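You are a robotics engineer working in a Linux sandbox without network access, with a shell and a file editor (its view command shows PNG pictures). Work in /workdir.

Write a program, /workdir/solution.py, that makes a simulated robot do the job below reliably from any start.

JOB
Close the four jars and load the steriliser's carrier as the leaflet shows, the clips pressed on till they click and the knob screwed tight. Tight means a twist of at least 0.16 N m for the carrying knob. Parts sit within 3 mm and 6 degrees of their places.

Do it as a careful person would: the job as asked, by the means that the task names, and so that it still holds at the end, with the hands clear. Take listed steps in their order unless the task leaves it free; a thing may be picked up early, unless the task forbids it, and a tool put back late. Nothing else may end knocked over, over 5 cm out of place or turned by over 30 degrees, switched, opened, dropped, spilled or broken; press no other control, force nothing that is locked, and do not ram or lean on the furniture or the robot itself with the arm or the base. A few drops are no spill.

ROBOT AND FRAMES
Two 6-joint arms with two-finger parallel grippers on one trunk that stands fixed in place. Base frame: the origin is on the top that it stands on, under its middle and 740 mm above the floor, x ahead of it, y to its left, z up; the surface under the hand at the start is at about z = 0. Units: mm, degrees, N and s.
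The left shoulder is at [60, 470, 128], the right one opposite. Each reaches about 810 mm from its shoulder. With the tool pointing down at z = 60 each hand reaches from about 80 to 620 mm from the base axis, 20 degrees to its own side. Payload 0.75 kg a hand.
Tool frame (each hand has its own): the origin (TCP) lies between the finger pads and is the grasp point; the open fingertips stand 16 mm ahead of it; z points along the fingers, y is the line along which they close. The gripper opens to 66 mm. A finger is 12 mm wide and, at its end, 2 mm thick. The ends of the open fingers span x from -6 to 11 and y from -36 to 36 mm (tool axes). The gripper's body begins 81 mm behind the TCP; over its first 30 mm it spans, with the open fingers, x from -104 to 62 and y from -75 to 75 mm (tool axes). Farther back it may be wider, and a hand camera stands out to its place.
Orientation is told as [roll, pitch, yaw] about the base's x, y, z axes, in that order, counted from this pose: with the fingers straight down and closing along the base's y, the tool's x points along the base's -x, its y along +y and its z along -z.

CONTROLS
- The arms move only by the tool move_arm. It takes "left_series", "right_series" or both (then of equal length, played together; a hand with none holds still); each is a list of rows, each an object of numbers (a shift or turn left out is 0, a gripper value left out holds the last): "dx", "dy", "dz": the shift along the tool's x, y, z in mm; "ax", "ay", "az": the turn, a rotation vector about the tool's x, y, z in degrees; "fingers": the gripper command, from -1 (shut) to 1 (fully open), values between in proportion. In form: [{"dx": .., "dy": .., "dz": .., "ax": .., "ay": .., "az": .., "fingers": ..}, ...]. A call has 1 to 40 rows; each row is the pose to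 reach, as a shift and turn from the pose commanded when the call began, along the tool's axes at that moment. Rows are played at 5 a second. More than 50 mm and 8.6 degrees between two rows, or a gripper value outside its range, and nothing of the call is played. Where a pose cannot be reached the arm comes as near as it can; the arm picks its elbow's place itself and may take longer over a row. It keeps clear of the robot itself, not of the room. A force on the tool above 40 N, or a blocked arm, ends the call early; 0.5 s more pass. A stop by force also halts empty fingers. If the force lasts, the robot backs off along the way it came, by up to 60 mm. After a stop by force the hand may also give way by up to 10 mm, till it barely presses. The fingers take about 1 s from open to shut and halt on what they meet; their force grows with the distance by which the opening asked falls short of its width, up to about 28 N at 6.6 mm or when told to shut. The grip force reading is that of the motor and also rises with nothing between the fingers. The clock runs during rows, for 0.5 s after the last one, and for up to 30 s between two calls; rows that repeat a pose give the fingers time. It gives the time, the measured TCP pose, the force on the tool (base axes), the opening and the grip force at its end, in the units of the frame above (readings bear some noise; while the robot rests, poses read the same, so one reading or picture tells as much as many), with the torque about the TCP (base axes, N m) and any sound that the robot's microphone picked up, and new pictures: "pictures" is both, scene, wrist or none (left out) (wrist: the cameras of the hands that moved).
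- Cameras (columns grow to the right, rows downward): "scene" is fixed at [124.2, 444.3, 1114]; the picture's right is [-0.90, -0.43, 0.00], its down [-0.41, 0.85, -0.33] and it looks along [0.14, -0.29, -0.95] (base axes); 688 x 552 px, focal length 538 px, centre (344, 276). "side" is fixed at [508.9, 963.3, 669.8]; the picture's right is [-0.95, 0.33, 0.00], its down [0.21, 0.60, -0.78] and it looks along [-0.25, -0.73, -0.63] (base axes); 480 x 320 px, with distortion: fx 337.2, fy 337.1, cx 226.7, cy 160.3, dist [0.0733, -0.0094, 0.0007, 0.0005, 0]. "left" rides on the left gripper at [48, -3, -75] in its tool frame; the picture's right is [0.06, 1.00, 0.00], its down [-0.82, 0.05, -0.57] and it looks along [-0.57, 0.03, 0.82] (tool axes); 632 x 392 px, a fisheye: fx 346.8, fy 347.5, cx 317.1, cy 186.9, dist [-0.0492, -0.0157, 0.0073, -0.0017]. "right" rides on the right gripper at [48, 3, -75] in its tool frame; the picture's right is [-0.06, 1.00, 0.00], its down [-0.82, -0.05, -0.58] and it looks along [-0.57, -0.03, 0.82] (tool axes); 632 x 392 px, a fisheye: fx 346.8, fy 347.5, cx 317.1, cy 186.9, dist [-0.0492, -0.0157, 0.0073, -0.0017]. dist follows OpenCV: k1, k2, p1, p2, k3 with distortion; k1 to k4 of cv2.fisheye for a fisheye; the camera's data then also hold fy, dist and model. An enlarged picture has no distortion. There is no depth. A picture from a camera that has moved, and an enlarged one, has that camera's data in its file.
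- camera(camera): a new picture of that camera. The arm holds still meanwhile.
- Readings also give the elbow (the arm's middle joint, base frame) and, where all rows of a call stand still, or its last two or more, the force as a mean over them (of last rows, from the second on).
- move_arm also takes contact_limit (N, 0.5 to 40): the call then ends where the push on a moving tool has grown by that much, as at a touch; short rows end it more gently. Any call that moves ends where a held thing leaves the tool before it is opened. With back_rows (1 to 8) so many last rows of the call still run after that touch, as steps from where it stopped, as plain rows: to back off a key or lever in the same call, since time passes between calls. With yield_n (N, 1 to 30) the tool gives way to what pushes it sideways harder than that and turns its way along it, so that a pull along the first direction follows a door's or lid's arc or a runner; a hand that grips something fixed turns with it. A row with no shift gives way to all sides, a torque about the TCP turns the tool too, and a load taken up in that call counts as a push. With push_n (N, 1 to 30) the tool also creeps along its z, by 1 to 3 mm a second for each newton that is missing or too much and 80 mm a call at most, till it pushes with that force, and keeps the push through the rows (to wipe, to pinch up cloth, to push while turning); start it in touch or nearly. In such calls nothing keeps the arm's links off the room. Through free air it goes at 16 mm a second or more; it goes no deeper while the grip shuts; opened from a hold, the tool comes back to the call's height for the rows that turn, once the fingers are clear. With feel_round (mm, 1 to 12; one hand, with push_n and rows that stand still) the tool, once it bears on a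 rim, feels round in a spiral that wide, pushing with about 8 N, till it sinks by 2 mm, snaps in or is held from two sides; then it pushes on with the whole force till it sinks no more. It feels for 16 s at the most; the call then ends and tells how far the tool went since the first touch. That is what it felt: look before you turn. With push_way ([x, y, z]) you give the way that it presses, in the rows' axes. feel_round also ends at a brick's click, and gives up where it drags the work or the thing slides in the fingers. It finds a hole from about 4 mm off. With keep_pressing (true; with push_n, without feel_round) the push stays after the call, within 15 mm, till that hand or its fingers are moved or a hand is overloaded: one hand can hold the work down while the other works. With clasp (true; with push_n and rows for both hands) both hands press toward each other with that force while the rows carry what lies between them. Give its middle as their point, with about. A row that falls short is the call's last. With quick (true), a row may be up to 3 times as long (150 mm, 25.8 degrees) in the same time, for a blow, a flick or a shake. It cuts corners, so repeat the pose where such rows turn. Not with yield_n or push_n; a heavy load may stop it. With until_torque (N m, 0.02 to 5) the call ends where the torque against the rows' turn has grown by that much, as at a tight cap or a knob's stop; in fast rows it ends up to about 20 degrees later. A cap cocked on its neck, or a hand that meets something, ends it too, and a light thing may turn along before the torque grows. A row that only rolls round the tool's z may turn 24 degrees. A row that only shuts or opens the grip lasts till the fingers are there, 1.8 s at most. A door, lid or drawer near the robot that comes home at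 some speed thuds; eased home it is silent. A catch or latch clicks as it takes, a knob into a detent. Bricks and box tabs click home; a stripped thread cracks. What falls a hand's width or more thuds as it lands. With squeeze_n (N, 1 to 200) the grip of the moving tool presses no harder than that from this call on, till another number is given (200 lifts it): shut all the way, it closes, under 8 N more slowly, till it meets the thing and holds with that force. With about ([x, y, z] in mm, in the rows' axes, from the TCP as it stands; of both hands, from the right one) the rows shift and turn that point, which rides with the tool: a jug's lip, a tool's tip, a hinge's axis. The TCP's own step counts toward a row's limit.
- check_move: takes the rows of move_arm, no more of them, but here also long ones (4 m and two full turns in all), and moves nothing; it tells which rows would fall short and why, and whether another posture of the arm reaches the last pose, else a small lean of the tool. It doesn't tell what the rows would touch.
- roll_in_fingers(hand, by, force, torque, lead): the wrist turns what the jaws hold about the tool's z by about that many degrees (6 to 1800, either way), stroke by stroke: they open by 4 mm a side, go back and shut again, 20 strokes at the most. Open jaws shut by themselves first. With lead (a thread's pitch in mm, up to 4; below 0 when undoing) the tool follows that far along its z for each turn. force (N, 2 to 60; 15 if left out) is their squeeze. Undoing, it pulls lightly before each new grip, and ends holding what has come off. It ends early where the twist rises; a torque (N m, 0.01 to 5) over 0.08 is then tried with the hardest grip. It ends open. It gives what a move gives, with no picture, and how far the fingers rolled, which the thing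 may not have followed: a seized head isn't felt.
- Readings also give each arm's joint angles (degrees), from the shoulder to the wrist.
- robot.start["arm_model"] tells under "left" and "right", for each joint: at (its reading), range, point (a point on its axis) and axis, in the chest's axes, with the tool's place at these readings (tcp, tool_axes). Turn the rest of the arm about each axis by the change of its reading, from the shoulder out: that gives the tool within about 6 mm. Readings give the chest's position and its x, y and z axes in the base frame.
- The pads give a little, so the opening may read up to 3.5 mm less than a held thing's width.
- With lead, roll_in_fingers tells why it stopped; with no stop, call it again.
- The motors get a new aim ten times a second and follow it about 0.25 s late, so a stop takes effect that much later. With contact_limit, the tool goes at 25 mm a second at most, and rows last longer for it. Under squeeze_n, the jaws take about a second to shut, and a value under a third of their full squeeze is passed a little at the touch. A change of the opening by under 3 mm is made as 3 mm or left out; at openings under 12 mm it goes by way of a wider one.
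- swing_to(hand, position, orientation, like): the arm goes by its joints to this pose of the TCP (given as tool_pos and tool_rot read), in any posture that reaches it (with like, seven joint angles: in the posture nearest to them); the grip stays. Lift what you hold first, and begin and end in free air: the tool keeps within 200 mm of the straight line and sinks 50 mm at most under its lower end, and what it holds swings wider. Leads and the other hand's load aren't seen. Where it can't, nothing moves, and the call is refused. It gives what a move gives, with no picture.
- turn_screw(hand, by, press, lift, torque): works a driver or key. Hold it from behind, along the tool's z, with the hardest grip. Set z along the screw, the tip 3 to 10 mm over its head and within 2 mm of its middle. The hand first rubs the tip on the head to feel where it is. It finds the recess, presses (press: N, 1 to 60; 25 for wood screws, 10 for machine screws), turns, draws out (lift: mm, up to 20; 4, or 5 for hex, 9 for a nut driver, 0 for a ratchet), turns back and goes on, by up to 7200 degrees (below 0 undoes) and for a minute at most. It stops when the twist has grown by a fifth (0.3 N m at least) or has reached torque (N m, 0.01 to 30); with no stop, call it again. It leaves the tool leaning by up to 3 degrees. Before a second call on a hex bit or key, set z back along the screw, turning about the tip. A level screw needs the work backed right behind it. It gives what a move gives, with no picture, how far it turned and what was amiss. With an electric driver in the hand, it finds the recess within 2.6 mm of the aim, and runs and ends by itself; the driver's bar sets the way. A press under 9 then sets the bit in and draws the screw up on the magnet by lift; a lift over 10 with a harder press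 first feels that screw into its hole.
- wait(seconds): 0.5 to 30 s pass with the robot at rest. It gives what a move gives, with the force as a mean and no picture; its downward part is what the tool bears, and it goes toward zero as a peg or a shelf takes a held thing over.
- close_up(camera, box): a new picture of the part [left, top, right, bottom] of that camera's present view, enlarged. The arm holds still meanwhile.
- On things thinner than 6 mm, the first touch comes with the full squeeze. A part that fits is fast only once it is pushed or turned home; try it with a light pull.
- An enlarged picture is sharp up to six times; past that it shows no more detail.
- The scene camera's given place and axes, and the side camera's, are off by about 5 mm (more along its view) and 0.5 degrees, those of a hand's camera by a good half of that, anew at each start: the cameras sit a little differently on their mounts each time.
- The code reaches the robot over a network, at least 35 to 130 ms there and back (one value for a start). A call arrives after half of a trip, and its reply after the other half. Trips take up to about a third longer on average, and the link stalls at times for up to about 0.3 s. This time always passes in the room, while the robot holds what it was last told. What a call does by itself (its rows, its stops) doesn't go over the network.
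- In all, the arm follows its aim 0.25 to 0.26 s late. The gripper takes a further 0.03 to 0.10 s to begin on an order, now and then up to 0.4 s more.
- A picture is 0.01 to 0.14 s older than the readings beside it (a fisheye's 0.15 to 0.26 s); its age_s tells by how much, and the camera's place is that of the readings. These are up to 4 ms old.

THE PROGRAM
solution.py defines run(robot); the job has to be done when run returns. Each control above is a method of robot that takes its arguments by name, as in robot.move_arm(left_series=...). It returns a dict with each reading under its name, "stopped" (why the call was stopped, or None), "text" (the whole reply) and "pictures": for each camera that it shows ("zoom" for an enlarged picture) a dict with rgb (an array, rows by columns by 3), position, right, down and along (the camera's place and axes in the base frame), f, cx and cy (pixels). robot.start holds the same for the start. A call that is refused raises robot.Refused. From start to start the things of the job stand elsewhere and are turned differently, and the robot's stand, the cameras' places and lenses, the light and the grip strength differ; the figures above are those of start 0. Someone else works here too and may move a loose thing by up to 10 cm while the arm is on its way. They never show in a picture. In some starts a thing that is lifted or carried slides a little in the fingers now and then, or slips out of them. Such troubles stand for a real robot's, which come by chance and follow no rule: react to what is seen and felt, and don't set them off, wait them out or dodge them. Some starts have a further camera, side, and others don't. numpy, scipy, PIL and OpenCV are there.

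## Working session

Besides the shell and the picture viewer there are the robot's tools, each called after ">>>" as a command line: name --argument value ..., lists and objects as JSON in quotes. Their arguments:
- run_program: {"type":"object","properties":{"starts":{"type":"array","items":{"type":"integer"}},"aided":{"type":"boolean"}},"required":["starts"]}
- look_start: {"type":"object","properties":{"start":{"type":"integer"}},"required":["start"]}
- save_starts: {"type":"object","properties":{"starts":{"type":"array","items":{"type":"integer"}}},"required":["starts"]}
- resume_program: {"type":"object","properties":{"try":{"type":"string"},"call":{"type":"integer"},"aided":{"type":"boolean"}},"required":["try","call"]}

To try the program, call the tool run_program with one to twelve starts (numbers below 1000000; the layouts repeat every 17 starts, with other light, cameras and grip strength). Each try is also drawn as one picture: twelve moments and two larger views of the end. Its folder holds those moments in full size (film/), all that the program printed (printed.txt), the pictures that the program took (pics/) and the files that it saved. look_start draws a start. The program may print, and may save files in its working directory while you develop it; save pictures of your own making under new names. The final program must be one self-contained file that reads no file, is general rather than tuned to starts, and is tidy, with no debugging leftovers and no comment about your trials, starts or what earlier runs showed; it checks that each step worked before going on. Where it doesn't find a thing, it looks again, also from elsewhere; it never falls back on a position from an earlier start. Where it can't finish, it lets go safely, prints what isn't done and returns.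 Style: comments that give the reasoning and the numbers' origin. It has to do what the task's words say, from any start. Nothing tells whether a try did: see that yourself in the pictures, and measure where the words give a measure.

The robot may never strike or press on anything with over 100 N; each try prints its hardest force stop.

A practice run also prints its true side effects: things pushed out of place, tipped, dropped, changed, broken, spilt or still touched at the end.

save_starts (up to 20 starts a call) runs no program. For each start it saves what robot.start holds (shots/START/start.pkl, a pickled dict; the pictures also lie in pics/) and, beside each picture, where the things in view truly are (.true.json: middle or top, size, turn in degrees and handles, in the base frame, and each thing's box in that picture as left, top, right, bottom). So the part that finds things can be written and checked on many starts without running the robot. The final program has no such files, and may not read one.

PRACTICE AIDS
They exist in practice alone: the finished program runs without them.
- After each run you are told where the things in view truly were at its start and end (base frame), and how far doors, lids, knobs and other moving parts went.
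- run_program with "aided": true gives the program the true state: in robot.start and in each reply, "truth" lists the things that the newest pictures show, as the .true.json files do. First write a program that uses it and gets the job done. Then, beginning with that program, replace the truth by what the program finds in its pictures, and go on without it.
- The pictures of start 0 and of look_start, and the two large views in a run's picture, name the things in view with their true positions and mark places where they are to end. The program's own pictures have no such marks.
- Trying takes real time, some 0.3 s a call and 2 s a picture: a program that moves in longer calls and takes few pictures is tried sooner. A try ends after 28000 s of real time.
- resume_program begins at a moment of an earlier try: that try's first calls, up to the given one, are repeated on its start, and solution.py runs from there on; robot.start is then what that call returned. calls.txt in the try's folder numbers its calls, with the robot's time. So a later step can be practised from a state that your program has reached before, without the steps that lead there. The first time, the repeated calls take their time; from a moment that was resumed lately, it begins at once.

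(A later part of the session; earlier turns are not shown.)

```bash
cd /workdir; cat src/d_room.py src/e_edges.py src/f_shapes.py
```

```text
# ---------------------------------------------------------------------------------------------
# Keeping clear of things
# ---------------------------------------------------------------------------------------------

def block(x, y, top, radius=0.0, half=(0.0, 0.0), yaw=0.0):
    """An obstacle that stands on the table: a rectangle widened by a radius, up to a height."""
    return np.array([x, y, yaw, *half, radius, top], float)


# The trunk's pole and foot and the arms' feet, measured in the scene pictures.
ROBOT_BLOCKS = [block(0, 0, 1200, 25), block(0, 0, 60, 55)] + [
    part for y in (470, -470) for part in (block(60, y, 25, 105), block(60, y, 165, 65))]


def finger_outline(opening, levels):
    """For each level (tool z) the finger's span in x and its inner and outer y.

    Measured in close-ups that one hand took of the other: the fingers are wedges whose inner
    faces part by 4 degrees toward the hand.
    """
    half = opening / 2
    return (np.interp(levels, [-58, -40, 16], [-26, -18.7, -1.7]),
            np.interp(levels, [-58, -20, 16], [29, 16, 8.2]),
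            half + np.interp(levels, [-80, 16], [7, 0]),
            half + np.interp(levels, [-60, -20, 16], [28, 15.2, 1.85]))


def hand_balls(opening):
    """Balls (x, y, z, radius) in the tool frame that cover the hand, margin included.

    The margin grows from the fingertips, which the hand camera guides, to the hand's body.
    """
    levels = np.array([16, 9, 0, -10, -22, -34, -46, -58, -70])
    balls = [grid(np.linspace(left, right, 3 if z > -5 else 5), [-outer, -inner, inner, outer], z,
                  np.interp(z, [-58, 16], [3.5, 0.8]))
             for z, left, right, inner, outer in zip(levels, *finger_outline(opening, levels))]
    balls += [grid([-18, 0, 18], np.linspace(-66, 66, 9), [-92], [15]),        # the fingers' rail
              grid([34, 50], [0], [-85], [17]),                                # the camera
              grid([-101, -88, -72], [-11, 11], [-110, -132], [18]),           # the box opposite it
              grid([0], [0], [-135, -165, -200], [48])]                        # motor and wrist
    return np.vstack(balls)


def carried(pose, balls):
    """Balls taken along by a pose, or by each pose of a stack."""
    centres = apply(pose, balls[:, :3])
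    return np.concatenate([centres, np.broadcast_to(balls[:, 3:], centres.shape[:-1] + (1,))], -1)


def clearance(balls, blocks, enough=40.0):
    """The least gap between each set of balls and the blocks or the table, up to enough."""
    x, y, z, radius = np.moveaxis(balls, -1, 0)
    gaps = np.minimum(z - radius, enough)
    for bx, by, yaw, half_x, half_y, rounding, top in blocks:
        span = np.hypot(half_x, half_y) + rounding + enough
        near = (z - radius < top + enough) & (np.maximum(np.abs(x - bx), np.abs(y - by)) < span + radius)
        if near.any():
            dx, dy = x[near] - bx, y[near] - by
            cos, sin = np.cos(np.radians(yaw)), np.sin(np.radians(yaw))
            u, v = np.abs(cos * dx + sin * dy) - half_x, np.abs(cos * dy - sin * dx) - half_y
            beside = np.hypot(np.maximum(u, 0), np.maximum(v, 0)) + np.minimum(np.maximum(u, v), 0) - rounding
            above = z[near] - top
            outside = np.hypot(np.maximum(beside, 0), np.maximum(above, 0))
            distance = outside + np.minimum(np.maximum(beside, above), 0)
            gaps[near] = np.minimum(gaps[near], distance - radius[near])
    return gaps.min(-1)


def arm_clearance(arm, joints, balls, blocks, enough=40.0):
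    """The clearance of the forearm, and of balls that ride with the tool, at each posture."""
    _, fore, tool = arm.links(joints)
    forearm = grid(np.linspace(0, 270, 10), [0], [0], [38])
    return clearance(np.concatenate([carried(tool, balls), carried(fore, forearm)], -2), blocks, enough)


def between(*postures):
    """A path through these postures, in steps of 2 degrees of the arm or 6 of the wrist."""
    legs = [np.linspace(a, b, int(np.max(np.abs(b - a) / [2, 2, 2, 6, 6, 6])) + 2)[1:]
            for a, b in zip(postures, postures[1:])]
    return np.vstack(legs)


def raised(arm, joints, balls, height, reach):
    """The posture lifted until its lowest ball is at this height, and drawn in to this reach."""
    tool = arm.tool(joints)
    rise = max(0.0, height - np.min(apply(tool, balls[:, :3])[:, 2] - balls[:, 3]))
    wrist = tool[:3, 3] - HAND_LENGTH * tool[:3, 2] + [0, 0, rise] - SHOULDERS[arm.side][:3, 3]
    room = min(reach, np.sqrt(max(595.0 ** 2 - wrist[2] ** 2, 1.0)))    # 595 mm: the elbow's limit
    pull = wrist[:2] * (min(1.0, room / length(wrist[:2])) - 1)
    lifted = arm.solve(nudge(tool, [*pull, rise, 0, 0, 0]))
    if np.abs(lifted - joints)[[3, 5]].max() > 60:
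        lifted[3:] = joints[3:]     # keeping the tool's attitude would flip the wrist
    return np.clip(lifted, JOINT_LOW, JOINT_HIGH)


def route(arm, goal, balls, blocks, start=None):
    """A path to the goal posture: straight if that is free, else up, across and down."""
    start = arm.joints if start is None else start
    ends = arm_clearance(arm, np.array([start, goal]), balls, blocks)
    best, best_spare = None, -np.inf
    for height, reach in [(0, 600), (110, 600), (175, 600), (225, 600), (270, 600), (240, 400), (300, 280)]:
        path = between(start, *(raised(arm, q, balls, height, reach) for q in (start, goal)), goal)
        # On the way the arm trails its path by a centimetre or two, so it needs 28 mm; close to
        # its ends it only has to gain on the room that it has there.
        tips = arm.tool(np.vstack([start, path]))[:, :3, 3]
        way = np.cumsum(length(np.diff(tips, axis=0)))
        need = np.minimum(28, np.minimum(ends[0] + 0.15 * way, ends[1] + 0.15 * (way[-1] - way)) - 1)
        gaps = arm_clearance(arm, path, balls, blocks)
        spare = np.min(gaps - need)
        if spare >= 0:
            return path
        if spare > best_spare and np.all(gaps >= np.minimum(need / 3, need)):
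            best, best_spare = path, spare
    if best is None:
        raise Trouble(f"no free way for the {arm.side} arm")
    return best


# ---------------------------------------------------------------------------------------------
# Finding a shape's pose by its edges
# ---------------------------------------------------------------------------------------------
# A shape is a table of samples along its edges. A row holds the point, the edge's direction, the
# normals of the two faces that meet there, and how much the sample counts when none, one or both
# of these faces look at the camera.
POINT, ALONG, FACE_A, FACE_B, COUNTS = (slice(i, i + 3) for i in range(0, 15, 3))
SHARP, SOFT, OUTLINE, HOLLOW, GLASS, UNSEEN = (
    (0, 1, 1), (0, 1, 0.4), (0, 1, 0), (0, 0, 0.5), (0.4, 1, 0.7), (0, 0, 0))


def edge(start, end, face_a, face_b, counts, step=2.5):
    start, end = np.array(start, float), np.array(end, float)
    parts = max(1, round(length(end - start) / step))
    return np.array([[*(start + (end - start) * (i + 0.5) / parts), *unit(end - start), *face_a, *face_b, *counts]
                     for i in range(parts)])


def moved(pose, edges):
    """The samples carried by a pose, or a copy of them for each pose of a stack."""
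    vectors = edges[:, :12].reshape(-1, 3) @ np.swapaxes(pose[..., :3, :3], -1, -2)
    vectors[..., ::4, :] += pose[..., None, :3, 3]
    vectors = vectors.reshape(-1, 12)
    return np.hstack([vectors, np.tile(edges[:, COUNTS], (len(vectors) // len(edges), 1))])


def lathe(*profile, step=2.5):
    """A round body; its profile of (radius, height, counts) runs up the outside and down the inside."""
    corners = np.array([[radius, 0, height] for radius, height, _ in profile], float)
    faces = unit(np.cross([0, 1, 0], np.diff(corners, axis=0)))
    edges = []
    for corner, (_, _, counts), below, above in zip(corners[1:], profile[1:], faces, faces[1:]):
        if any(counts):
            angles = np.linspace(0, 360, max(16, round(2 * np.pi * corner[0] / step)), endpoint=False)
            edges.append(moved(turn("z", angles), np.array([[*corner, 0, 1, 0, *below, *above, *counts]])))
    # A smooth side has an edge only where it turns away from the camera.
    for start, end, face, (_, _, counts) in zip(corners, corners[1:], faces, profile[1:]):
        if face[0] > 0.7 and length(end - start) > 3 and any(counts):
            halves = apply(turn("z", [-5, 5]), [face])[:, 0]
            edges.append(moved(turn("z", np.arange(0, 360, 10)), edge(start, end, *halves, OUTLINE, step)))
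    return np.vstack(edges)


def prism(corners, low, high, counts=SHARP, step=2.5):
    """A polygon, given anticlockwise, drawn out from one height to another."""
    corners = np.array(corners, float)
    ahead = np.roll(corners, -1, 0)
    faces = unit(np.cross(np.pad(ahead - corners, [(0, 0), (0, 1)]), [0, 0, 1]))
    edges = []
    for a, b, face, before in zip(corners, ahead, faces, np.roll(faces, 1, 0)):
        edges += [edge([*a, z], [*b, z], face, [0, 0, up], counts, step) for z, up in ((low, -1), (high, 1))]
        bend = np.cross(before, face)[2]
        edges.append(edge([*a, low], [*a, high], before, face,
                          counts if bend > 0.5 else OUTLINE if bend > 0 else HOLLOW if bend < -0.5 else UNSEEN, step))
    return np.vstack(edges)


def cuboid(left, right, front, back, low, high, counts=SHARP, step=2.5):
    return prism([(left, front), (right, front), (right, back), (left, back)], low, high, counts, step)


def unobstructed(points, eye, pillars):
    """Which points the eye sees past these upright cylinders (x, y, radius, top)."""
    free = np.ones(len(points), bool)
    sight = eye - points
    for x, y, radius, top in pillars:
        offset = [x, y] - points[:, :2]
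        below_top = np.clip((top - points[:, 2]) / np.maximum(sight[:, 2], 1e-6), 0, 1)
        nearest = np.clip(np.sum(offset * sight[:, :2], 1) / (length(sight[:, :2]) ** 2 + 1e-6), 0, below_top)
        free &= (below_top == 0) | (length(offset - nearest[:, None] * sight[:, :2]) > radius)
    return free


class Shape:
    """The edges of a thing. With a tone, a measure of its colour, only rises of that tone count."""

    def __init__(self, *edges, tone=None):
        self.edges = np.vstack(edges)
        self.tone = tone

    def outline(self, view, pose, pillars=()):
        """The samples that face the camera, how much each counts, and which of them nothing hides."""
        sight = apply(inverse(pose), [view.eye]) - self.edges[:, POINT]
        facing = sum(np.sum(sight * self.edges[:, face], 1) > 0 for face in (FACE_A, FACE_B))
        counts = np.choose(facing, self.edges[:, COUNTS].T)
        edges, counts = self.edges[counts > 0], counts[counts > 0]
        points = apply(pose, edges[:, POINT])
        return edges, counts, view.shows(view.pixels(points)) & unobstructed(points, view.eye, pillars)

    def image(self, view):
        return view.layer(self.tone, lambda: cv2.GaussianBlur(
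            view.colours if self.tone is None else self.tone(view.colours).astype(np.float32), (0, 0), 0.6))


def project(view, poses, edges):
    """Each sample's pixel, and the direction in the picture that leads out across its edge."""
    pixels, ahead, outward = (view.pixels(apply(poses, edges[:, POINT] + 0.1 * way))
                              for way in (0, edges[:, ALONG], edges[:, FACE_A] + edges[:, FACE_B]))
    across = unit(ahead - pixels)[..., ::-1] * [1, -1]
    return pixels, across * np.copysign(1, np.sum(across * (outward - pixels), -1))[..., None]


def nearest_edges(image, pixels, across, width):
    """How far across each sample the likeliest edge lies (pixels), and how steep it is."""
    steps = np.arange(-round(5 * width) - 3, round(5 * width) + 4) / 2
    aside = np.array([-1.5, 0, 1.5])[:, None, None, None] * (across[:, None, ::-1] * [1, -1])
    places = (pixels[:, None] + steps[:, None] * across[:, None] + aside).astype(np.float32)
    strips = [cv2.remap(image, strip, None, cv2.INTER_CUBIC, borderMode=cv2.BORDER_REPLICATE) for strip in places]
    profile = sum(strips) / 3
    slope, lengthwise = profile[:, :-2] - profile[:, 2:], (strips[2] - strips[0])[:, 1:-1] / 3
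    slope, lengthwise = ((length(slope), length(lengthwise)) if image.ndim == 3
                         else (np.maximum(slope, 0), np.abs(lengthwise)))
    slope = np.sqrt(np.maximum(slope ** 2 - (2 * lengthwise) ** 2, 0))     # drops edges over 27 degrees askew
    before, here, after = slope[:, :-2], slope[:, 1:-1], slope[:, 2:]
    peaks = np.sqrt(here) * ((here > before) & (here >= after)) * np.exp(-0.5 * (steps[2:-2] / width) ** 2)
    best = np.arange(len(pixels)), peaks.argmax(1)
    between_steps = 0.25 * (before - after)[best] / np.minimum((before + after - 2 * here)[best], -1e-6)
    return steps[2:-2][best[1]] + np.clip(between_steps, -0.25, 0.25), here[best] * (peaks[best] > 0)


class Fit:
    """The pose, close to a first guess, at which a shape's edges lie on those in the views.

    doubt holds the guess's six standard deviations, or, in columns, the ways in which it may be
    wrong. score is the share of the samples in sight that lie on an edge; seen is the share of all
    samples that are in sight; weight is the inverse covariance that the pictures alone give.
    """

    FAINT, CLEAR = 1.2, 6.0     # steepness (grey levels per pixel) of picture noise and of a sure edge
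    SCATTER = 0.1               # pixels; what is left of the errors when all samples are averaged

    def __init__(self, shape, views, guess, doubt, start=None, widths=(3, 2, 1.4, 1, 1), pillars=()):
        modes = np.diag(doubt) if np.ndim(doubt) == 1 else doubt
        self.pose = guess if start is None else start
        amounts = np.linalg.lstsq(modes, gap(self.pose, guess), rcond=None)[0]
        for width in widths:
            slopes, misses, steep, counts, total = map(np.concatenate, zip(
                *(self.compare(shape, view, width, pillars) for view in views)))
            sure = np.clip((steep - self.FAINT) / (self.CLEAR - self.FAINT), 0, 1) ** 0.5
            step = np.zeros(len(amounts))
            for _ in range(4):
                left = misses - slopes @ modes @ step
                weights = counts * sure / (1 + (2 * left / width) ** 2) / (total.mean() * (width * self.SCATTER) ** 2)
                self.weight = slopes.T * weights @ slopes
                step = np.linalg.solve(modes.T @ self.weight @ modes + np.eye(len(step)),
                                       modes.T @ (slopes.T @ (weights * misses)) - amounts)
            amounts += step
            self.pose = nudge(guess, modes @ amounts)
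        self.score = np.sum(counts * sure * np.exp(-0.5 * (left / widths[-1]) ** 2)) / max(counts.sum(), 1e-6)
        self.seen = counts.sum() / total.sum()
        self.stray = length(amounts)    # standard deviations between the guess and the result

    def compare(self, shape, view, width, pillars):
        edges, counts, free = shape.outline(view, self.pose, pillars)
        pixels, across = project(view, self.pose, edges)
        nudged = view.pixels(apply(nudge(self.pose, 0.01 * np.eye(6)), edges[:, POINT]))
        slopes = np.sum((nudged - pixels) * across, -1).T / 0.01
        misses, steep = nearest_edges(shape.image(view), np.clip(pixels, -9, 9999), across, width)
        return slopes, misses, steep, counts * free, [counts.sum()]


def edge_field(image, hidden, blur):
    """At each pixel, the edges nearby as a vector; colour edges have no sign, so their angle is doubled."""
    image = cv2.GaussianBlur(image, (0, 0), max(0.5, blur / 3))
    right, down = (cv2.Sobel(image, cv2.CV_32F, *order, scale=max(1, blur / 2) / 8) for order in ((1, 0), (0, 1)))
    if image.ndim == 3:
        field = np.dstack([np.sum(right * right - down * down, -1), np.sum(2 * right * down, -1)])
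        field /= length(field)[..., None] + (0.6 * Fit.CLEAR) ** 2
    else:
        field = -np.dstack([right, down])
        field /= length(field)[..., None] + Fit.CLEAR
    return cv2.GaussianBlur(field * ~hidden[..., None], (0, 0), blur)


def scan(shape, view, guesses, shifts, step, keep, pillars):
    """Try each guess at each shift, which lie step mm apart, and give the best few poses."""
    blur = max(1.0, round(1.1 * step * view.scale(guesses[0])) / 2)
    image = shape.image(view)
    field = view.layer((shape.tone, blur), lambda: edge_field(image, view.hidden, blur))
    scores = []
    for guess in guesses:
        edges, counts, _ = shape.outline(view, guess)
        few = np.random.default_rng(0).permutation(len(edges))[:220]
        points = apply(guess, edges[few, POINT])
        counts = counts[few] * unobstructed(points, view.eye, pillars) / counts[few].sum()
        right, down = project(view, guess, edges[few])[1].T
        expected = [right * right - down * down, 2 * right * down] if image.ndim == 3 else [right, down]
        places = view.pixels(points + shifts[:, None]).astype(np.float32)
        found = cv2.remap(field, places, None, cv2.INTER_LINEAR)
        scores.append(found.reshape(len(shifts), -1) @ (np.transpose(expected) * counts[:, None]).ravel())
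    poses = (shift(*shifts.T) @ np.array(guesses)[:, None]).reshape(-1, 4, 4)
    order = np.argsort(-np.ravel(scores))[:400]
    marks = apply(poses[order], shape.edges[::len(shape.edges) // 12, POINT])
    best = []
    for i in range(len(order)):
        if len(best) < keep and all(length(marks[i] - marks[j]).max() > 2.1 * step for j in best):
            best.append(i)
    return poses[order[best]]


def locate(shape, view, guesses, doubt, spread, step, plane=np.eye(3), keep=3, pillars=(), centred=False):
    """The best fit within spread mm of the guesses, along the first two columns of plane.

    The doubt is counted from the first guess if centred, else from each pose that the scan finds.
    """
    span = np.arange(-round(spread / step), round(spread / step) + 1) * step
    scale = view.scale(guesses[0])
    last = max(1.0, 0.3 * scale)    # the shapes are true to about 0.3 mm
    widths = [*np.geomspace(max(0.8 * step * scale, 2 * last), last, 5), last]
    fits = [Fit(shape, [view], guesses[0] if centred else start, doubt, start, widths, pillars)
            for start in scan(shape, view, guesses, grid(span, span, [0]) @ plane.T, step, keep, pillars)]
    return max(fits, key=lambda fit: fit.score)


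def about(point, pose, doubt):
    """The ways in which a pose may be wrong, if it turns about this point and not its origin."""
    return gap(shift(*point) @ to_pose(0.01 * np.diag(doubt)) @ shift(*-np.asarray(point)) @ pose, pose).T / 0.01


# ---------------------------------------------------------------------------------------------
# The things, as measured in close-ups from many sides
# ---------------------------------------------------------------------------------------------

def darkness(colours):
    return -np.minimum(colours.mean(-1), 110)


def finger_shape(opening):
    """The three edges of each finger that the hand camera sees against the background."""
    (left, *_, tip_left), (_, right, _, tip_right), (inner, *_, tip_inner), (_, outer, _, tip_outer) = (
        finger_outline(opening, [-40, -20, 0, 16]))
    lines = [([tip_right - 1, tip_inner, 16], [tip_left + 1, tip_inner, 16], [0, -1, 1]),
             ([tip_left, tip_inner, 16], [left, inner, -40], [-1, -1, 0]),
             ([tip_right, tip_outer, 16], [right, outer, -20], [1, 1, 0])]
    return Shape(*(edge(*(np.multiply(v, [1, side, 1]) for v in (start, end, out, out)), (1, 1, 1), step=1.5)
                   for start, end, out in lines for side in (1, -1)), tone=darkness)


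# The carrier's frame has the thermometer's tube on its y axis.
RING_RADIUS, TUBE_Y, TUBE_TOP, FLOOR, WASHER_TOP, STUD_TOP = 66.05, 88.05, 56.1, 3.0, 129.0, 141.0
CARRIER_SHAPE = Shape(
    lathe((0, 0, UNSEEN), (107, 0, (0, 0.3, 0)), (107, 16, SHARP), (102.9, 16, SHARP), (102.9, FLOOR, UNSEEN), step=6),
    moved(turn("z", [45, 135, 225, 315]) @ shift(RING_RADIUS),
          lathe((29.8, FLOOR, UNSEEN), (29.8, 20, SHARP), (27.9, 20, SHARP), (27.9, FLOOR, HOLLOW),
                (0, FLOOR, UNSEEN), step=4)),
    moved(shift(0, TUBE_Y), lathe((11.2, 20, UNSEEN), (11.2, TUBE_TOP, SHARP), (9.65, TUBE_TOP, SHARP),
                                  (9.65, FLOOR, UNSEEN), step=2)),
    lathe((3.95, 40, UNSEEN), (3.95, 115, OUTLINE), (3.95, 116, UNSEEN), step=5),
    lathe((0, 126, UNSEEN), (9, 126, OUTLINE), (9, 128.4, SOFT), (3.9, WASHER_TOP, UNSEEN), (3.9, 140, OUTLINE),
          (3, STUD_TOP, SOFT), (0, STUD_TOP, UNSEEN), step=1.5))


def orangeness(colours):
    """High on a seal, and about nothing on wood, steel and glass."""
    return colours @ [1.0, -1.6, 0.6]


def brightness(colours):
    return colours[..., 0]


def warmth(colours):
    return colours @ [1.5, 0.0, -1.5]


# Round things have their origin in the middle of their underside.
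JAR_SHAPE = Shape(lathe(
    (0, 0, UNSEEN), (25.75, 1.5, OUTLINE), (25.75, 69, (0, 0.3, 0)), (28.5, 72, GLASS), (28.5, 77, GLASS),
    (22.25, 77, (0, 0.4, 0.4)), (22.25, 79.5, UNSEEN), (21, 81, (0, 0.4, 0.4)), (19, 81, GLASS), (19, 70, UNSEEN)))
LID_SHAPE = Shape(lathe(
    (0, 0, UNSEEN), (15.25, 0, (0.4, 0.4, 0.4)), (17.85, 6, (0.3, 0.3, 0.3)), (28.5, 6, (0.2, 1, 0.2)),
    (28.5, 15.3, (0, 1, 0.2)), (27, 17, (0, 1, 0.3)), (0, 17, UNSEEN)))
KNOB_SHAPE = Shape(lathe(
    (0, 0, UNSEEN), (10.5, 0, OUTLINE), (10.5, 13, UNSEEN), (17.5, 19, OUTLINE), (17.5, 32, OUTLINE),
    (16.5, 34, OUTLINE), (14.5, 35, OUTLINE), (0, 35, UNSEEN), step=1.5), tone=darkness)
THERMOMETER_SHAPE = Shape(
    lathe((7, 55, UNSEEN), (7, 164, OUTLINE), (7, 165, UNSEEN), step=4),
    lathe((0, 168, UNSEEN), (8.5, 168, OUTLINE), (8.5, 184, SOFT), (0, 184, UNSEEN), step=1.5))


def seal_shape():
    """The ring, with its tab along x."""
    ring = lathe((23, 0, UNSEEN), (28.5, 0, OUTLINE), (28.5, 4, OUTLINE), (23, 4, OUTLINE), (23, 0, OUTLINE),
                 (28.5, 0, UNSEEN))
    tab = cuboid(26, 39.5, -5, 5, 0.3, 3.7, OUTLINE, step=0.8)
    return Shape(ring[(ring[:, 0] < 25) | (np.abs(ring[:, 1]) > 6)], tab[tab[:, 0] > 29.5], tone=orangeness)


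def clip_shape():
    """The bar along x with its origin under the middle, the legs below and the block on top."""
    leg = [(31.5, 0), (29, -18), (32, -24.4), (34, -24.4), (34, 1.6)]
    band = prism(leg + [(-x, z) for x, z in leg[::-1]], -7, 7, SOFT, step=2)
    top = cuboid(-13, 13, -6, 6, 1.6, 9.6, SOFT, step=1.5)
    return Shape(moved(turn("x", 90), band), top[top[:, 2] > 2])


def stand_shape():
    body = cuboid(-28, 28, -28, 28, 5, 45, SOFT)
    return Shape(cuboid(-39.8, 39.8, -39.8, 39.8, 1, 5, OUTLINE), body[body[:, 2] > 5.1],
                 lathe((12, 45, UNSEEN), (8, 45, SOFT), (8, 30, UNSEEN)))


RACK_SHAPE = Shape(cuboid(-40, 40, -166, 166, 0, 5, OUTLINE, step=5), tone=warmth)
# An A3 sheet that leans back by 30 degrees; its origin is the middle of its lower edge.
LEAFLET_SHAPE = Shape(moved(turn("y", 30), cuboid(0, 1, -210, 210, 0, 301, OUTLINE, step=8)), tone=brightness)
```

```bash
cd /workdir; cat src/g_find.py src/h_bench.py; cat dev/rec.py dev/e6.py
```

```text
# ---------------------------------------------------------------------------------------------
# Finding things anywhere on the table
# ---------------------------------------------------------------------------------------------
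# Colour proposes places, and the fit of the edges decides. Colours are first balanced so that the
# table has this one, which takes out each camera's cast and brightness.
TABLE_COLOUR = np.array([122.0, 138.0, 144.0])
PLAN_STEP = 2.0
PLAN_X, PLAN_Y = np.arange(-60, 860, PLAN_STEP), np.arange(-780, 780, PLAN_STEP)


def close_to(values, wanted, width):
    return np.exp(-0.5 * ((values - wanted) / width) ** 2)


def has_hue(wanted, width):
    def cue(colours):
        hue, saturation, _ = cv2.split(cv2.cvtColor(colours, cv2.COLOR_RGB2HSV))
        return close_to(wrap(hue - wanted), 0, width) * np.clip((saturation - 0.12) / 0.3, 0, 1)
    return cue


def has_tint(red, blue, width):
    """For pale things: red and blue are given as parts of green."""
    def cue(colours):
        r, g, b = cv2.split(colours + 4)
        return close_to(r / g, red, width) * close_to(b / g, blue, width)
    return cue


def is_bright(colours):
    return np.clip((brightness(colours) - 148) / 25, 0, 1)


def is_dark(colours):
    return np.clip((100 - colours.mean(-1)) / 35, 0, 1)


def is_rough(colours):
    """Bare steel mirrors the table's colour, and shows only by its glints and shadows."""
    smooth = cv2.medianBlur(colours.clip(0, 255).astype(np.uint8), 21)
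    return np.clip(length(colours - smooth) / 30 - 0.3, 0, 1)


class Kind:
    """What the things of one sort look like, and how they may rest on the table.

    cue rates colours, and patch is the ring (inner radius, outer radius, height) that it fills.
    rests are pairs of a pose over that patch's middle and the turns that look different there.
    A thing counts as seen when its cue and its edges reach the two numbers in enough.
    """

    def __init__(self, name, count, shape, cue, patch, rests, enough, spread=12, step=2):
        self.name, self.count, self.shape, self.cue, self.patch = name, count, shape, cue, patch
        self.rests, self.enough, self.spread, self.step = rests, enough, spread, step


UPRIGHT = (np.eye(4), [0])
ANY_TURN = np.arange(0, 360, 8)
# The flange is wider than the body, so a jar on its side lifts its mouth by 2 degrees.
JAR_ON_SIDE = (shift(0, 0, 27.2) @ turn("y", 87.8) @ shift(0, 0, -40), ANY_TURN)
CLIP_ON_SIDE = (shift(0, 0, 7) @ turn("x", 90) @ shift(0, 0, 6), ANY_TURN)
CLIP_ON_LEGS = (shift(0, 0, 24.4), ANY_TURN[ANY_TURN < 180])
WOOD = has_hue(33, 12)

LEAFLET = Kind("leaflet", 1, LEAFLET_SHAPE, is_bright, (0, 210, 60),
               [(shift(-70), np.arange(-15, 16, 3))], (0.1, 0.4), spread=112, step=8)
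CARRIER = Kind("carrier", 1, CARRIER_SHAPE, has_tint(1.02, 0.98, 0.05), (0, 105, 10),
               [(np.eye(4), np.arange(0, 90, 3))], (0.3, 0.5))
STAND = Kind("stand", 1, stand_shape(), WOOD, (0, 40, 25), [(np.eye(4), np.arange(0, 90, 6))], (0.6, 0.6))
SEAL = Kind("seal", 4, seal_shape(), has_hue(16, 9), (22, 29, 20), [(shift(0, 0, 16), ANY_TURN)], (0.35, 0.6))
RACK = Kind("rack", 1, RACK_SHAPE, WOOD, (0, 170, 6), [(np.eye(4), np.arange(0, 180, 4))], (0.06, 0.5),
            spread=96, step=8)
JARS = [Kind(name + " jar", 1, JAR_SHAPE, has_hue(hue, width), (0, 25, 45), [UPRIGHT, JAR_ON_SIDE], (0.25, 0.5))
        for name, hue, width in (("cherry", 358, 14), ("bean", 100, 22), ("mirabelle", 47, 10), ("damson", 275, 25))]
LID = Kind("lid", 4, LID_SHAPE, has_tint(0.92, 0.95, 0.04), (0, 28, 12), [UPRIGHT], (0.25, 0.6))
KNOB = Kind("knob", 1, KNOB_SHAPE, is_dark, (0, 18, 28), [UPRIGHT], (0.6, 0.55))
THERMOMETER = Kind("thermometer", 1, THERMOMETER_SHAPE, has_hue(4, 12), (0, 9, 185), [(shift(0, 0, 6), [0])],
                   (0.4, 0.5))
CLIP = Kind("clip", 4, clip_shape(), is_rough, (0, 34, 7), [CLIP_ON_SIDE, CLIP_ON_LEGS], (0.15, 0.48))
# Big and plain things come first, since what they cover is left out when looking for the rest.
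KINDS = [CARRIER, LEAFLET, STAND, SEAL, RACK, *JARS, LID, KNOB, THERMOMETER, CLIP]


class Thing:
    def __init__(self, kind, pose):
        self.kind, self.pose = kind, pose

    @property
    def points(self):
        return apply(self.pose, self.kind.shape.edges[:, POINT])

    @property
    def middle(self):
        return (self.points.min(0) + self.points.max(0)) / 2

    def blocks(self):
        yaw, top = bearing(self.pose[:3, 0]), self.points[:, 2].max()
        if self.kind is CARRIER:
            (x, y, _), tube = apply(self.pose, [[0, 0, 0], [0, TUBE_Y, 0]])
            return [block(x, y, 20, 107), block(x, y, WASHER_TOP, 9), block(x, y, STUD_TOP, 4),
                    block(*tube[:2], TUBE_TOP, 11.2)]
        if self.kind is LEAFLET:    # steps that cover its slope and its back leg
            return [block(*apply(self.pose, [[150 + front / 2, 0, 0]])[0, :2], (front + 15) * 1.73, 0,
                          (150 - front / 2, 212), yaw) for front in range(0, 150, 15)]
        if self.kind in (*JARS, LID, KNOB, THERMOMETER) and lean(self.pose) < 10:
            return [block(*self.middle[:2], top, np.ptp(self.points[:, 0]) / 2)]
        centre, size, angle = cv2.minAreaRect(self.points[:, :2].astype(np.float32))
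        return [block(*centre, 16 if self.kind is RACK else top, 0, np.divide(size, 2), angle)]


def plan_view(view, height):
    """The balanced colours on a level plane, seen from above, and where the picture shows them."""
    def make():
        pixels = view.pixels(grid(PLAN_X, PLAN_Y, [height])).reshape(len(PLAN_X), len(PLAN_Y), 2)
        soft = view.layer("soft", lambda: cv2.GaussianBlur(view.colours, (0, 0), 1.0))
        colours, shown = cv2.remap(soft, pixels.astype(np.float32), None, cv2.INTER_LINEAR), view.shows(pixels)
        middle = shown & (np.abs(PLAN_X - 330) < 280)[:, None] & (np.abs(PLAN_Y) < 580)
        bluer = colours[middle] if middle.any() else TABLE_COLOUR[None]
        bluer = bluer[bluer[:, 2] - bluer[:, 0] >= np.median(bluer[:, 2] - bluer[:, 0])]
        return (colours * TABLE_COLOUR / np.median(bluer, 0)).astype(np.float32), shown, pixels
    return view.layer(("plan", height), make)


def bare_table(view):
    """Where the plan shows nothing but table, and the whole outline of the table in it."""
    def make():
        colours, shown, _ = plan_view(view, 0)
        bare = shown & (has_tint(0.887, 1.042, 0.05)(colours) > 0.3) & (colours[..., 1] > 80)
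        wide = cv2.morphologyEx(bare.astype(np.uint8), cv2.MORPH_OPEN, np.ones((13, 13)))
        outline = np.zeros_like(wide)
        if wide.any():
            cv2.fillConvexPoly(outline, cv2.convexHull(cv2.findNonZero(wide)), 1)
        return bare, cv2.dilate(outline, np.ones((21, 21))) > 0
    return view.layer("table", make)


def search(kind, view, others):
    """The things of this kind that the view shows beside the others, the surest first."""
    inner, outer, height = kind.patch
    colours, shown, pixels = plan_view(view, height)
    cover = view.at(view.pose)
    for other in others:
        if (kind, other.kind) not in ((SEAL, RACK), (RACK, SEAL), (THERMOMETER, STAND), (STAND, THERMOMETER)):
            cover.hide(other.points, 4 * view.scale(other.pose))
    span = np.arange(-(outer + 20) // PLAN_STEP, (outer + 20) // PLAN_STEP + 1) * PLAN_STEP
    radius = np.hypot(span[:, None], span)
    patch = (radius >= inner) & (radius <= outer)
    round_it = (radius < inner - 6) | (np.abs(radius - outer - 12) < 6)
    cue, free = kind.cue(colours).astype(np.float32) * shown, cover.shows(pixels) & bare_table(view)[1]
    rating = (cv2.filter2D(cue * free, -1, patch / patch.sum())
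              - cv2.filter2D(cue * free, -1, round_it / round_it.sum())) * free
    peaks = np.argwhere((rating == ndimage.maximum_filter(rating, outer)) & (rating > kind.enough[0]))
    found = []
    for i, j in peaks[np.argsort(-rating[tuple(peaks.T)])][:2 * kind.count + 1]:
        fits = [locate(kind.shape, view, shift(PLAN_X[i], PLAN_Y[j]) @ turn("z", turns) @ rest,
                       [3 * kind.step, 3 * kind.step, 6, 0.4, 0.4, 10], kind.spread, kind.step)
                for rest, turns in kind.rests]
        fit = max(fits, key=lambda fit: fit.score + 0.08 * (fit is fits[0]))
        thing = Thing(kind, fit.pose)
        thing.sureness, thing.cue, thing.score, thing.seen = fit.score + 0.3 * rating[i, j], rating[i, j], fit.score, fit.seen
        if fit.score > kind.enough[1] and fit.seen > 0.45:
            found.append(thing)
    found.sort(key=lambda thing: -thing.sureness)
    return [thing for i, thing in enumerate(found)
            if all(length(thing.middle - better.middle) > 25 for better in found[:i])]


# ---------------------------------------------------------------------------------------------
# What stands where, and where the arms truly are
# ---------------------------------------------------------------------------------------------

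OPEN_HAND = hand_balls(FULL_OPENING)
FAR_WALL = block(1000, 0, 2000, 0, (150, 2000))


def levelled(pose):
    """The pose set upright on the table."""
    return shift(*pose[:2, 3]) @ turn("z", bearing(pose[:3, 0]))


def viewpoints(arm, point, distances, slants, blocks):
    """The postures from which the hand camera sees the point, just beyond the fingertips."""
    around, slant, roll, distance = grid(np.arange(0, 360, 30), slants, np.arange(0, 360, 45), distances).T
    cameras = (shift(*point) @ turn("z", around) @ turn("y", slant) @ turn("z", roll)
               @ shift(0, 0, distance) @ turn("x", 169))
    postures = arm.solve(cameras @ inverse(arm.mount))
    postures = postures[arm.allows(postures) & (np.abs(postures[:, 3]) < 70) & (postures[:, 4] > 25)]
    return postures[arm_clearance(arm, postures, OPEN_HAND, blocks) > 30]


class Calibration:
    """Finds an arm's errors from hand pictures of its own fingers and of the empty carrier."""

    VIEWS = 9
    MODEL_ERROR = [0.25, 0.25, 0.25, 0.05, 0.05, 0.05]  # what the chain leaves unexplained

    def __init__(self, arm, carrier):
        self.arm, self.carrier = arm, carrier
        self.doubt = np.diag(arm.SPREAD)    # its columns are the ways in which the errors may be off
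        self.fingers = None

    @staticmethod
    def sighting(view, fit, floor):
        """A fit as the camera sees it, and the matrix that turns a miss into standard deviations."""
        axes = np.kron(np.eye(2), view.pose[:3, :3])
        covariance = np.linalg.inv(axes.T @ fit.weight @ axes + 1e-4 * np.eye(6)) + np.diag(np.square(floor))
        return inverse(view.pose) @ fit.pose, np.linalg.cholesky(np.linalg.inv(covariance)).T

    def best_postures(self, blocks):
        """Pick, one by one, the views that tell the most about the errors."""
        arm = self.arm
        postures = viewpoints(arm, self.carrier[:3, 3] + [0, 0, 30], [260, 330], [10, 25, 40], blocks)
        seen = [inverse(arm.camera(postures, arm.errors + 0.01 * way)) @ self.carrier for way in (0, *self.doubt)]
        slopes = np.stack([gap(pose, seen[0]) / 0.01 / self.MODEL_ERROR for pose in seen[1:]], -1)
        gains, known, chosen = np.swapaxes(slopes, 1, 2) @ slopes, np.eye(24), []
        for _ in range(self.VIEWS):
            chosen.append(np.argmax(np.linalg.slogdet(known + gains)[1]))
            known = known + gains[chosen[-1]]
            gains[chosen[-1]] = 0
        return sorted(postures[chosen], key=lambda joints: joints[5])

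    def see_fingers(self, views):
        arm = self.arm
        views = [view.at(arm.mount) for view in views]
        for view in views:
            view.hidden = np.zeros_like(view.hidden)
        fit = Fit(finger_shape(FULL_OPENING), views, np.eye(4), about(arm.mount[:3, 3], np.eye(4), arm.SPREAD[arm.MOUNT]),
                  widths=(25, 18, 12, 8, 6, 4, 3, 2, 1.5, 1.5))
        if fit.score < 0.6:
            raise Trouble(f"the {arm.side} camera does not make out its fingers")
        self.fingers = self.sighting(views[0], fit, [0.1] * 6)

    def see_carrier(self, joints, view):
        """The carrier as this view shows it, searched for wherever the errors may yet put it."""
        view = view.at(self.arm.camera(joints))
        errors = self.arm.errors + np.random.default_rng(0).normal(size=(80, 24)) @ self.doubt.T
        guesses = view.pose @ inverse(self.arm.camera(joints, errors)) @ self.carrier
        loose, across = [20, 20, 20, 3, 3, 3], view.pose[:3, :3]
        fit = locate(CARRIER_SHAPE, view, guesses, loose, 12, 3, across)
        closer = [nudge(fit.pose, [*(depth * across[:, 2]), 0, 0, 0]) for depth in (0, -3, 3, -6, 6)]
        fit = locate(CARRIER_SHAPE, view, closer, loose, 4, 1, across, keep=2)
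        log('cal',self.arm.side,round(fit.score,2),round(fit.seen,2))  # DEV
        return [(joints, *self.sighting(view, fit, self.MODEL_ERROR))] if fit.score > 0.74 else []

    def solve(self, sightings):
        """Fit the errors to the sightings, and tell how many of these agree with the result."""
        arm = self.arm
        joints, seen, scales = map(np.array, zip(*sightings))

        def misses(amounts):
            errors = arm.USUAL + arm.SPREAD * amounts
            carrier = scales @ gap(inverse(arm.camera(joints, errors)) @ self.carrier, seen)[..., None]
            fingers = self.fingers[1] @ gap(inverse(nudge(arm.mount, errors[arm.MOUNT])), self.fingers[0])
            return np.concatenate([carrier.ravel(), fingers, amounts])

        result = optimize.least_squares(misses, (arm.errors - arm.USUAL) / arm.SPREAD, loss="soft_l1", f_scale=2)
        arm.errors = arm.USUAL + arm.SPREAD * result.x
        self.doubt = arm.SPREAD[:, None] * np.linalg.cholesky(np.linalg.inv(result.jac.T @ result.jac))
        log('cal miss',length(result.fun[:-30].reshape(-1, 6)))  # DEV
        return np.sum(length(result.fun[:-30].reshape(-1, 6)) < 8)

    def run(self, blocks):
        arm, shots, sightings = self.arm, [], []
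        outline = apply(self.carrier, np.vstack([grid([-88, 88], [-88, 88], [0]), [0, 0, STUD_TOP]]))
        for posture in self.best_postures(blocks):
            arm.go(route(arm, posture, OPEN_HAND, blocks))
            shots.append((arm.joints, arm.picture(outline, 35)))
        self.see_fingers([arm.lens] + [view for _, view in shots[::2]])
        for shot in shots:
            sightings += self.see_carrier(*shot)
            if sightings:
                self.solve(sightings)
        # The first views were searched with little to go by, so all are looked at once more.
        sightings = [sighting for shot in shots for sighting in self.see_carrier(*shot)]
        if len(sightings) < 7 or self.solve(sightings) < 7:
            raise Trouble(f"the {arm.side} camera's views of the carrier do not agree")


class Bench:
    """The arms, the scene camera and all that is known about the things on the table."""

    def __init__(self, robot):
        self.robot = robot
        self.arms = [Arm(robot, "left"), Arm(robot, "right")]
        self.scene = View(robot.start["pictures"]["scene"])
        self.things = []
        self.table = None   # where on the plan there is room to set something down

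    def all(self, *kinds):
        return [thing for thing in self.things if thing.kind in kinds]

    def blocks(self, *leave_out):
        # Until everything has been found, anything as tall as the thermometer may stand anywhere.
        unknown = [] if self.all(THERMOMETER) and self.all(LEAFLET) else [block(400, 0, 195, 0, (300, 700))]
        return [*ROBOT_BLOCKS, FAR_WALL, *unknown,
                *(part for thing in self.things if thing not in leave_out for part in thing.blocks())]

    # ----- clearing the view

    def fold(self, arm, waist=None):
        """Draw the arm in over its own foot, out of the other's way."""
        folded = np.array([arm.joints[0], -35, 112, 0, 103, 0])
        if np.abs(arm.joints - folded)[1:3].max() > 25:
            arm.go(route(arm, folded, OPEN_HAND, self.blocks()))
        if waist is not None:
            arm.go(between(arm.joints, np.array([arm.joints[0], *folded[1:]]), np.array([waist, *folded[1:]])))

    def stand_back(self, arm):
        """Swing the arm behind the table, where it hides the least from the scene camera."""
        waist = np.copysign(155, SHOULDERS[arm.side][1, 3])
        if abs(arm.joints[0] - waist) > 5:
            self.fold(arm, waist)
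            arm.go([[waist, -15, 100, 0, 95, 0]])

    def come_forward(self, arm):
        if abs(arm.joints[0]) > 140:
            arm.go([[arm.joints[0], -35, 112, 0, 103, 0], [0, -35, 112, 0, 103, 0]])

    # ----- the scene camera

    def without_robot(self, view):
        view.hide(grid([-45, 45], [-45, 45], [0, 60]), 2)
        for arm in self.arms:
            upper, fore, tool = arm.links(arm.joints)
            for link, corners in ((SHOULDERS[arm.side], grid([-80, 80], [-80, 80], [-128, -40])),
                                  (upper, grid([-25, 25], [-40, 40], [0, 300])),
                                  (upper, grid([-20, 90], [-50, 50], [265, 335])),
                                  (fore, grid([0, 300], [-25, 25], [-25, 25])),
                                  (tool, grid([-100, 55], [-25, 25], [-135, -80])),
                                  (tool, grid([-30, 30], [-70, 70], [-200, -60])),
                                  (tool, grid([-15, 15], [-1, 1], [-60, 16]) * [1, arm.opening / 2 + 10, 1])):
                view.hide(apply(link, corners), 2)
        return view

    def close_up(self, points):
        box = self.scene.box_round(points, 8, self.scene.size[0] / self.scene.size[1])
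        shot = self.robot.close_up(camera="scene", box=box)["pictures"]["zoom"]
        return self.without_robot(View(shot).at(self.scene.pose))

    def overview(self):
        """The scene picture three times enlarged, pieced together from nine close-ups."""
        whole = self.robot.camera(camera="scene")["pictures"]["scene"]
        (width, height), centre = self.scene.size, 3 * self.scene.centre
        canvas = np.zeros((3 * height, 3 * width, 3), np.uint8)
        for left, top in itertools.product(*(np.linspace(0, size * 2 // 3, 3, dtype=int) for size in (width, height))):
            box = [int(v) for v in (left, top, min(width, left + width // 3 + 1), top + height // 3)]
            tile = View(self.robot.close_up(camera="scene", box=box)["pictures"]["zoom"])
            # Each close-up has its own exposure, which would leave edges at the seams.
            gain = whole["rgb"][box[1]:box[3], box[0]:box[2]].mean() / tile.rgb.mean()
            zoom = 3 * self.scene.focal[0] / tile.focal[0]
            cv2.warpAffine((tile.rgb * gain).clip(0, 255).astype(np.uint8),
                           np.column_stack([zoom * np.eye(2), centre - zoom * tile.centre]),
                           canvas.shape[1::-1], canvas, cv2.INTER_LINEAR, cv2.BORDER_TRANSPARENT)
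        view = View(dict(whole, rgb=canvas, f=3 * self.scene.focal[0], fy=3 * self.scene.focal[1], cx=centre[0], cy=centre[1]))
        return self.without_robot(view.at(self.scene.pose))

    def measure_carrier(self, rough):
        """The empty carrier's exact pose. Since it stands level, it also shows the scene camera's error."""
        view = self.close_up(rough.points)
        fit = locate(CARRIER_SHAPE, view, [nudge(rough.pose, [0, 0, z, 0, 0, yaw])
                                           for z in (0, -8, 8) for yaw in (0, -2, 2)], [8, 8, 10, 0.7, 0.7, 5], 4, 0.8)
        # Only the tube tells one quarter turn from another.
        fit = max((Fit(CARRIER_SHAPE, [view], fit.pose @ turn("z", quarter), [2, 2, 5, 0.5, 0.5, 2])
                   for quarter in (0, 90, 180, 270)), key=lambda fit: fit.score)
        log('scene carrier',to_six(fit.pose),fit.score)  # DEV
        if fit.score < 0.7:
            raise Trouble("the carrier is not clearly seen")
        self.scene.pose = levelled(fit.pose) @ inverse(fit.pose) @ self.scene.pose
        return Thing(CARRIER, levelled(fit.pose))

    # ----- finding everything

    def missing(self):
        return [kind for kind in KINDS if len(self.all(kind)) < kind.count]

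    def add_from(self, view):
        for kind in self.missing():
            self.things += search(kind, view, self.things)[:kind.count - len(self.all(kind))]

    def look_around(self, unseen):
        """Search with the hand cameras for what is missing, first where the scene camera saw least."""
        spots = grid([120, 330, 540], np.arange(-600, 601, 200), [0])
        blind = ndimage.uniform_filter(unseen.astype(float), 100)
        blind = blind[np.searchsorted(PLAN_X, spots[:, 0]), np.searchsorted(PLAN_Y, spots[:, 1])]
        for spot in spots[np.argsort(-blind)]:
            if not self.missing():
                break
            arm, other = self.arms[::1 if spot[1] >= 0 else -1]
            postures = viewpoints(arm, spot, [330, 400], [0, 15, 30], self.blocks())
            if len(postures):
                self.come_forward(arm)
                self.fold(other)
                steepest = np.argmax(unit(arm.camera(postures)[:, :3, 3] - spot)[:, 2] - np.abs(postures[:, 5]) / 2000)
                arm.go(route(arm, postures[steepest], OPEN_HAND, self.blocks()))
                self.add_from(arm.picture())
                log('look_around',spot,[k.name for k in self.missing()])  # DEV

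    def set_up(self):
        """Find the things and calibrate both arms."""
        for arm in self.arms:
            self.stand_back(arm)
        view = self.overview()
        rough = search(CARRIER, view, [])
        if not rough:
            raise Trouble("the carrier is not seen")
        self.things = [self.measure_carrier(rough[0])]
        view = view.at(self.scene.pose)
        view.layers = {}
        self.add_from(view)
        SAVE['overview']=view.rgb;SAVE['scene_pose']=view.pose;log('missing',[k.name for k in self.missing()])  # DEV
        for arm in self.arms:
            self.come_forward(arm)
            Calibration(arm, self.things[0].pose).run(self.blocks())
            self.fold(arm)
        self.look_around(~plan_view(view, 0)[1])




# ---- development harness (not part of the solution)
import pickle as _pk, time as _tm, traceback as _tb
np.set_printoptions(suppress=True,precision=2,linewidth=220)
def _strip(r):
    if not isinstance(r,dict): return r
    r=dict(r)
    if r.get('pictures'): r['pictures']={k:{a:b for a,b in v.items() if a!='rgb'} for k,v in r['pictures'].items()}
    return r
class _Rec:
    def __init__(s,robot):
        s._r=robot;s.start=robot.start;s.Refused=robot.Refused;s.calls=[];s.truth=robot.start.get('truth')
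    def __getattr__(s,name):
        f=getattr(s._r,name)
        def g(**k):
            try: r=f(**k)
            except s.Refused as e:
                s.calls.append((name,k,('refused',str(e))));log('REFUSED',name,str(e)[:300]);raise
            s.calls.append((name,k,_strip(r)))
            if r.get('truth'): s.truth=r['truth']
            return r
        return g
_out=None;_rec=None;_t0=_tm.time();SAVE={}
def log(*a):
    global _out
    if _out is None: _out=open('out.txt','w')
    print(f'[{len(_rec.calls) if _rec else 0}]',*a,file=_out,flush=True)
_run=run
def run(robot):
    global _rec
    _rec=_Rec(robot)
    try: _run(_rec)
    except Exception:
        log(_tb.format_exc());print(_tb.format_exc()[-400:])
    finally:
        log('real time',round(_tm.time()-_t0),'cpu',round(_tm.process_time()))
        _pk.dump((_strip(robot.start),_rec.calls,SAVE),open('rec.pkl','wb'))
def run(robot):
    b=Bench(robot);b.set_up();SAVE['errors']={a.side:a.errors for a in b.arms};SAVE['things']=[(t.kind.name,t.pose) for t in b.things];SAVE['looks']=[]
    for a in b.arms: log(a.errors)
    for t in b.things: log(t.kind.name,to_six(t.pose),[round(float(length(t.pose[:2,3]-SHOULDERS[s][:2,3]))) for s in SHOULDERS])
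    rng=np.random.default_rng(int(robot.start['left_tool_pos'][0]*10))
    for k,n in ((JARS[rng.integers(4)],3),(JARS[3],2),(LID,3),(SEAL,3),(CLIP,5),(KNOB,3),(THERMOMETER,3)):
        ts=b.all(k)
        if not ts: continue
        t=min(ts,key=lambda t:min(length(t.pose[:2,3]-SHOULDERS[s][:2,3]) for s in SHOULDERS));a,o=b.arms[::1 if t.pose[1,3]>0 else -1];b.fold(o)
        Q=viewpoints(a,t.middle,[150,180] if k is not THERMOMETER else [230,260],[10,30,50,65] if k is not THERMOMETER else [45,60,75],b.blocks())
        if not len(Q): continue
        Q=Q[np.abs(Q[:,5])<100]
        for q in Q[rng.permutation(len(Q))[:n]]:
            try: a.go(route(a,q,OPEN_HAND,b.blocks()))
            except Trouble as e: log(e);continue
            v=a.picture(t.points,35);SAVE['looks'].append((k.name,t.pose,v.__dict__))
    for a in b.arms: b.fold(a)
```

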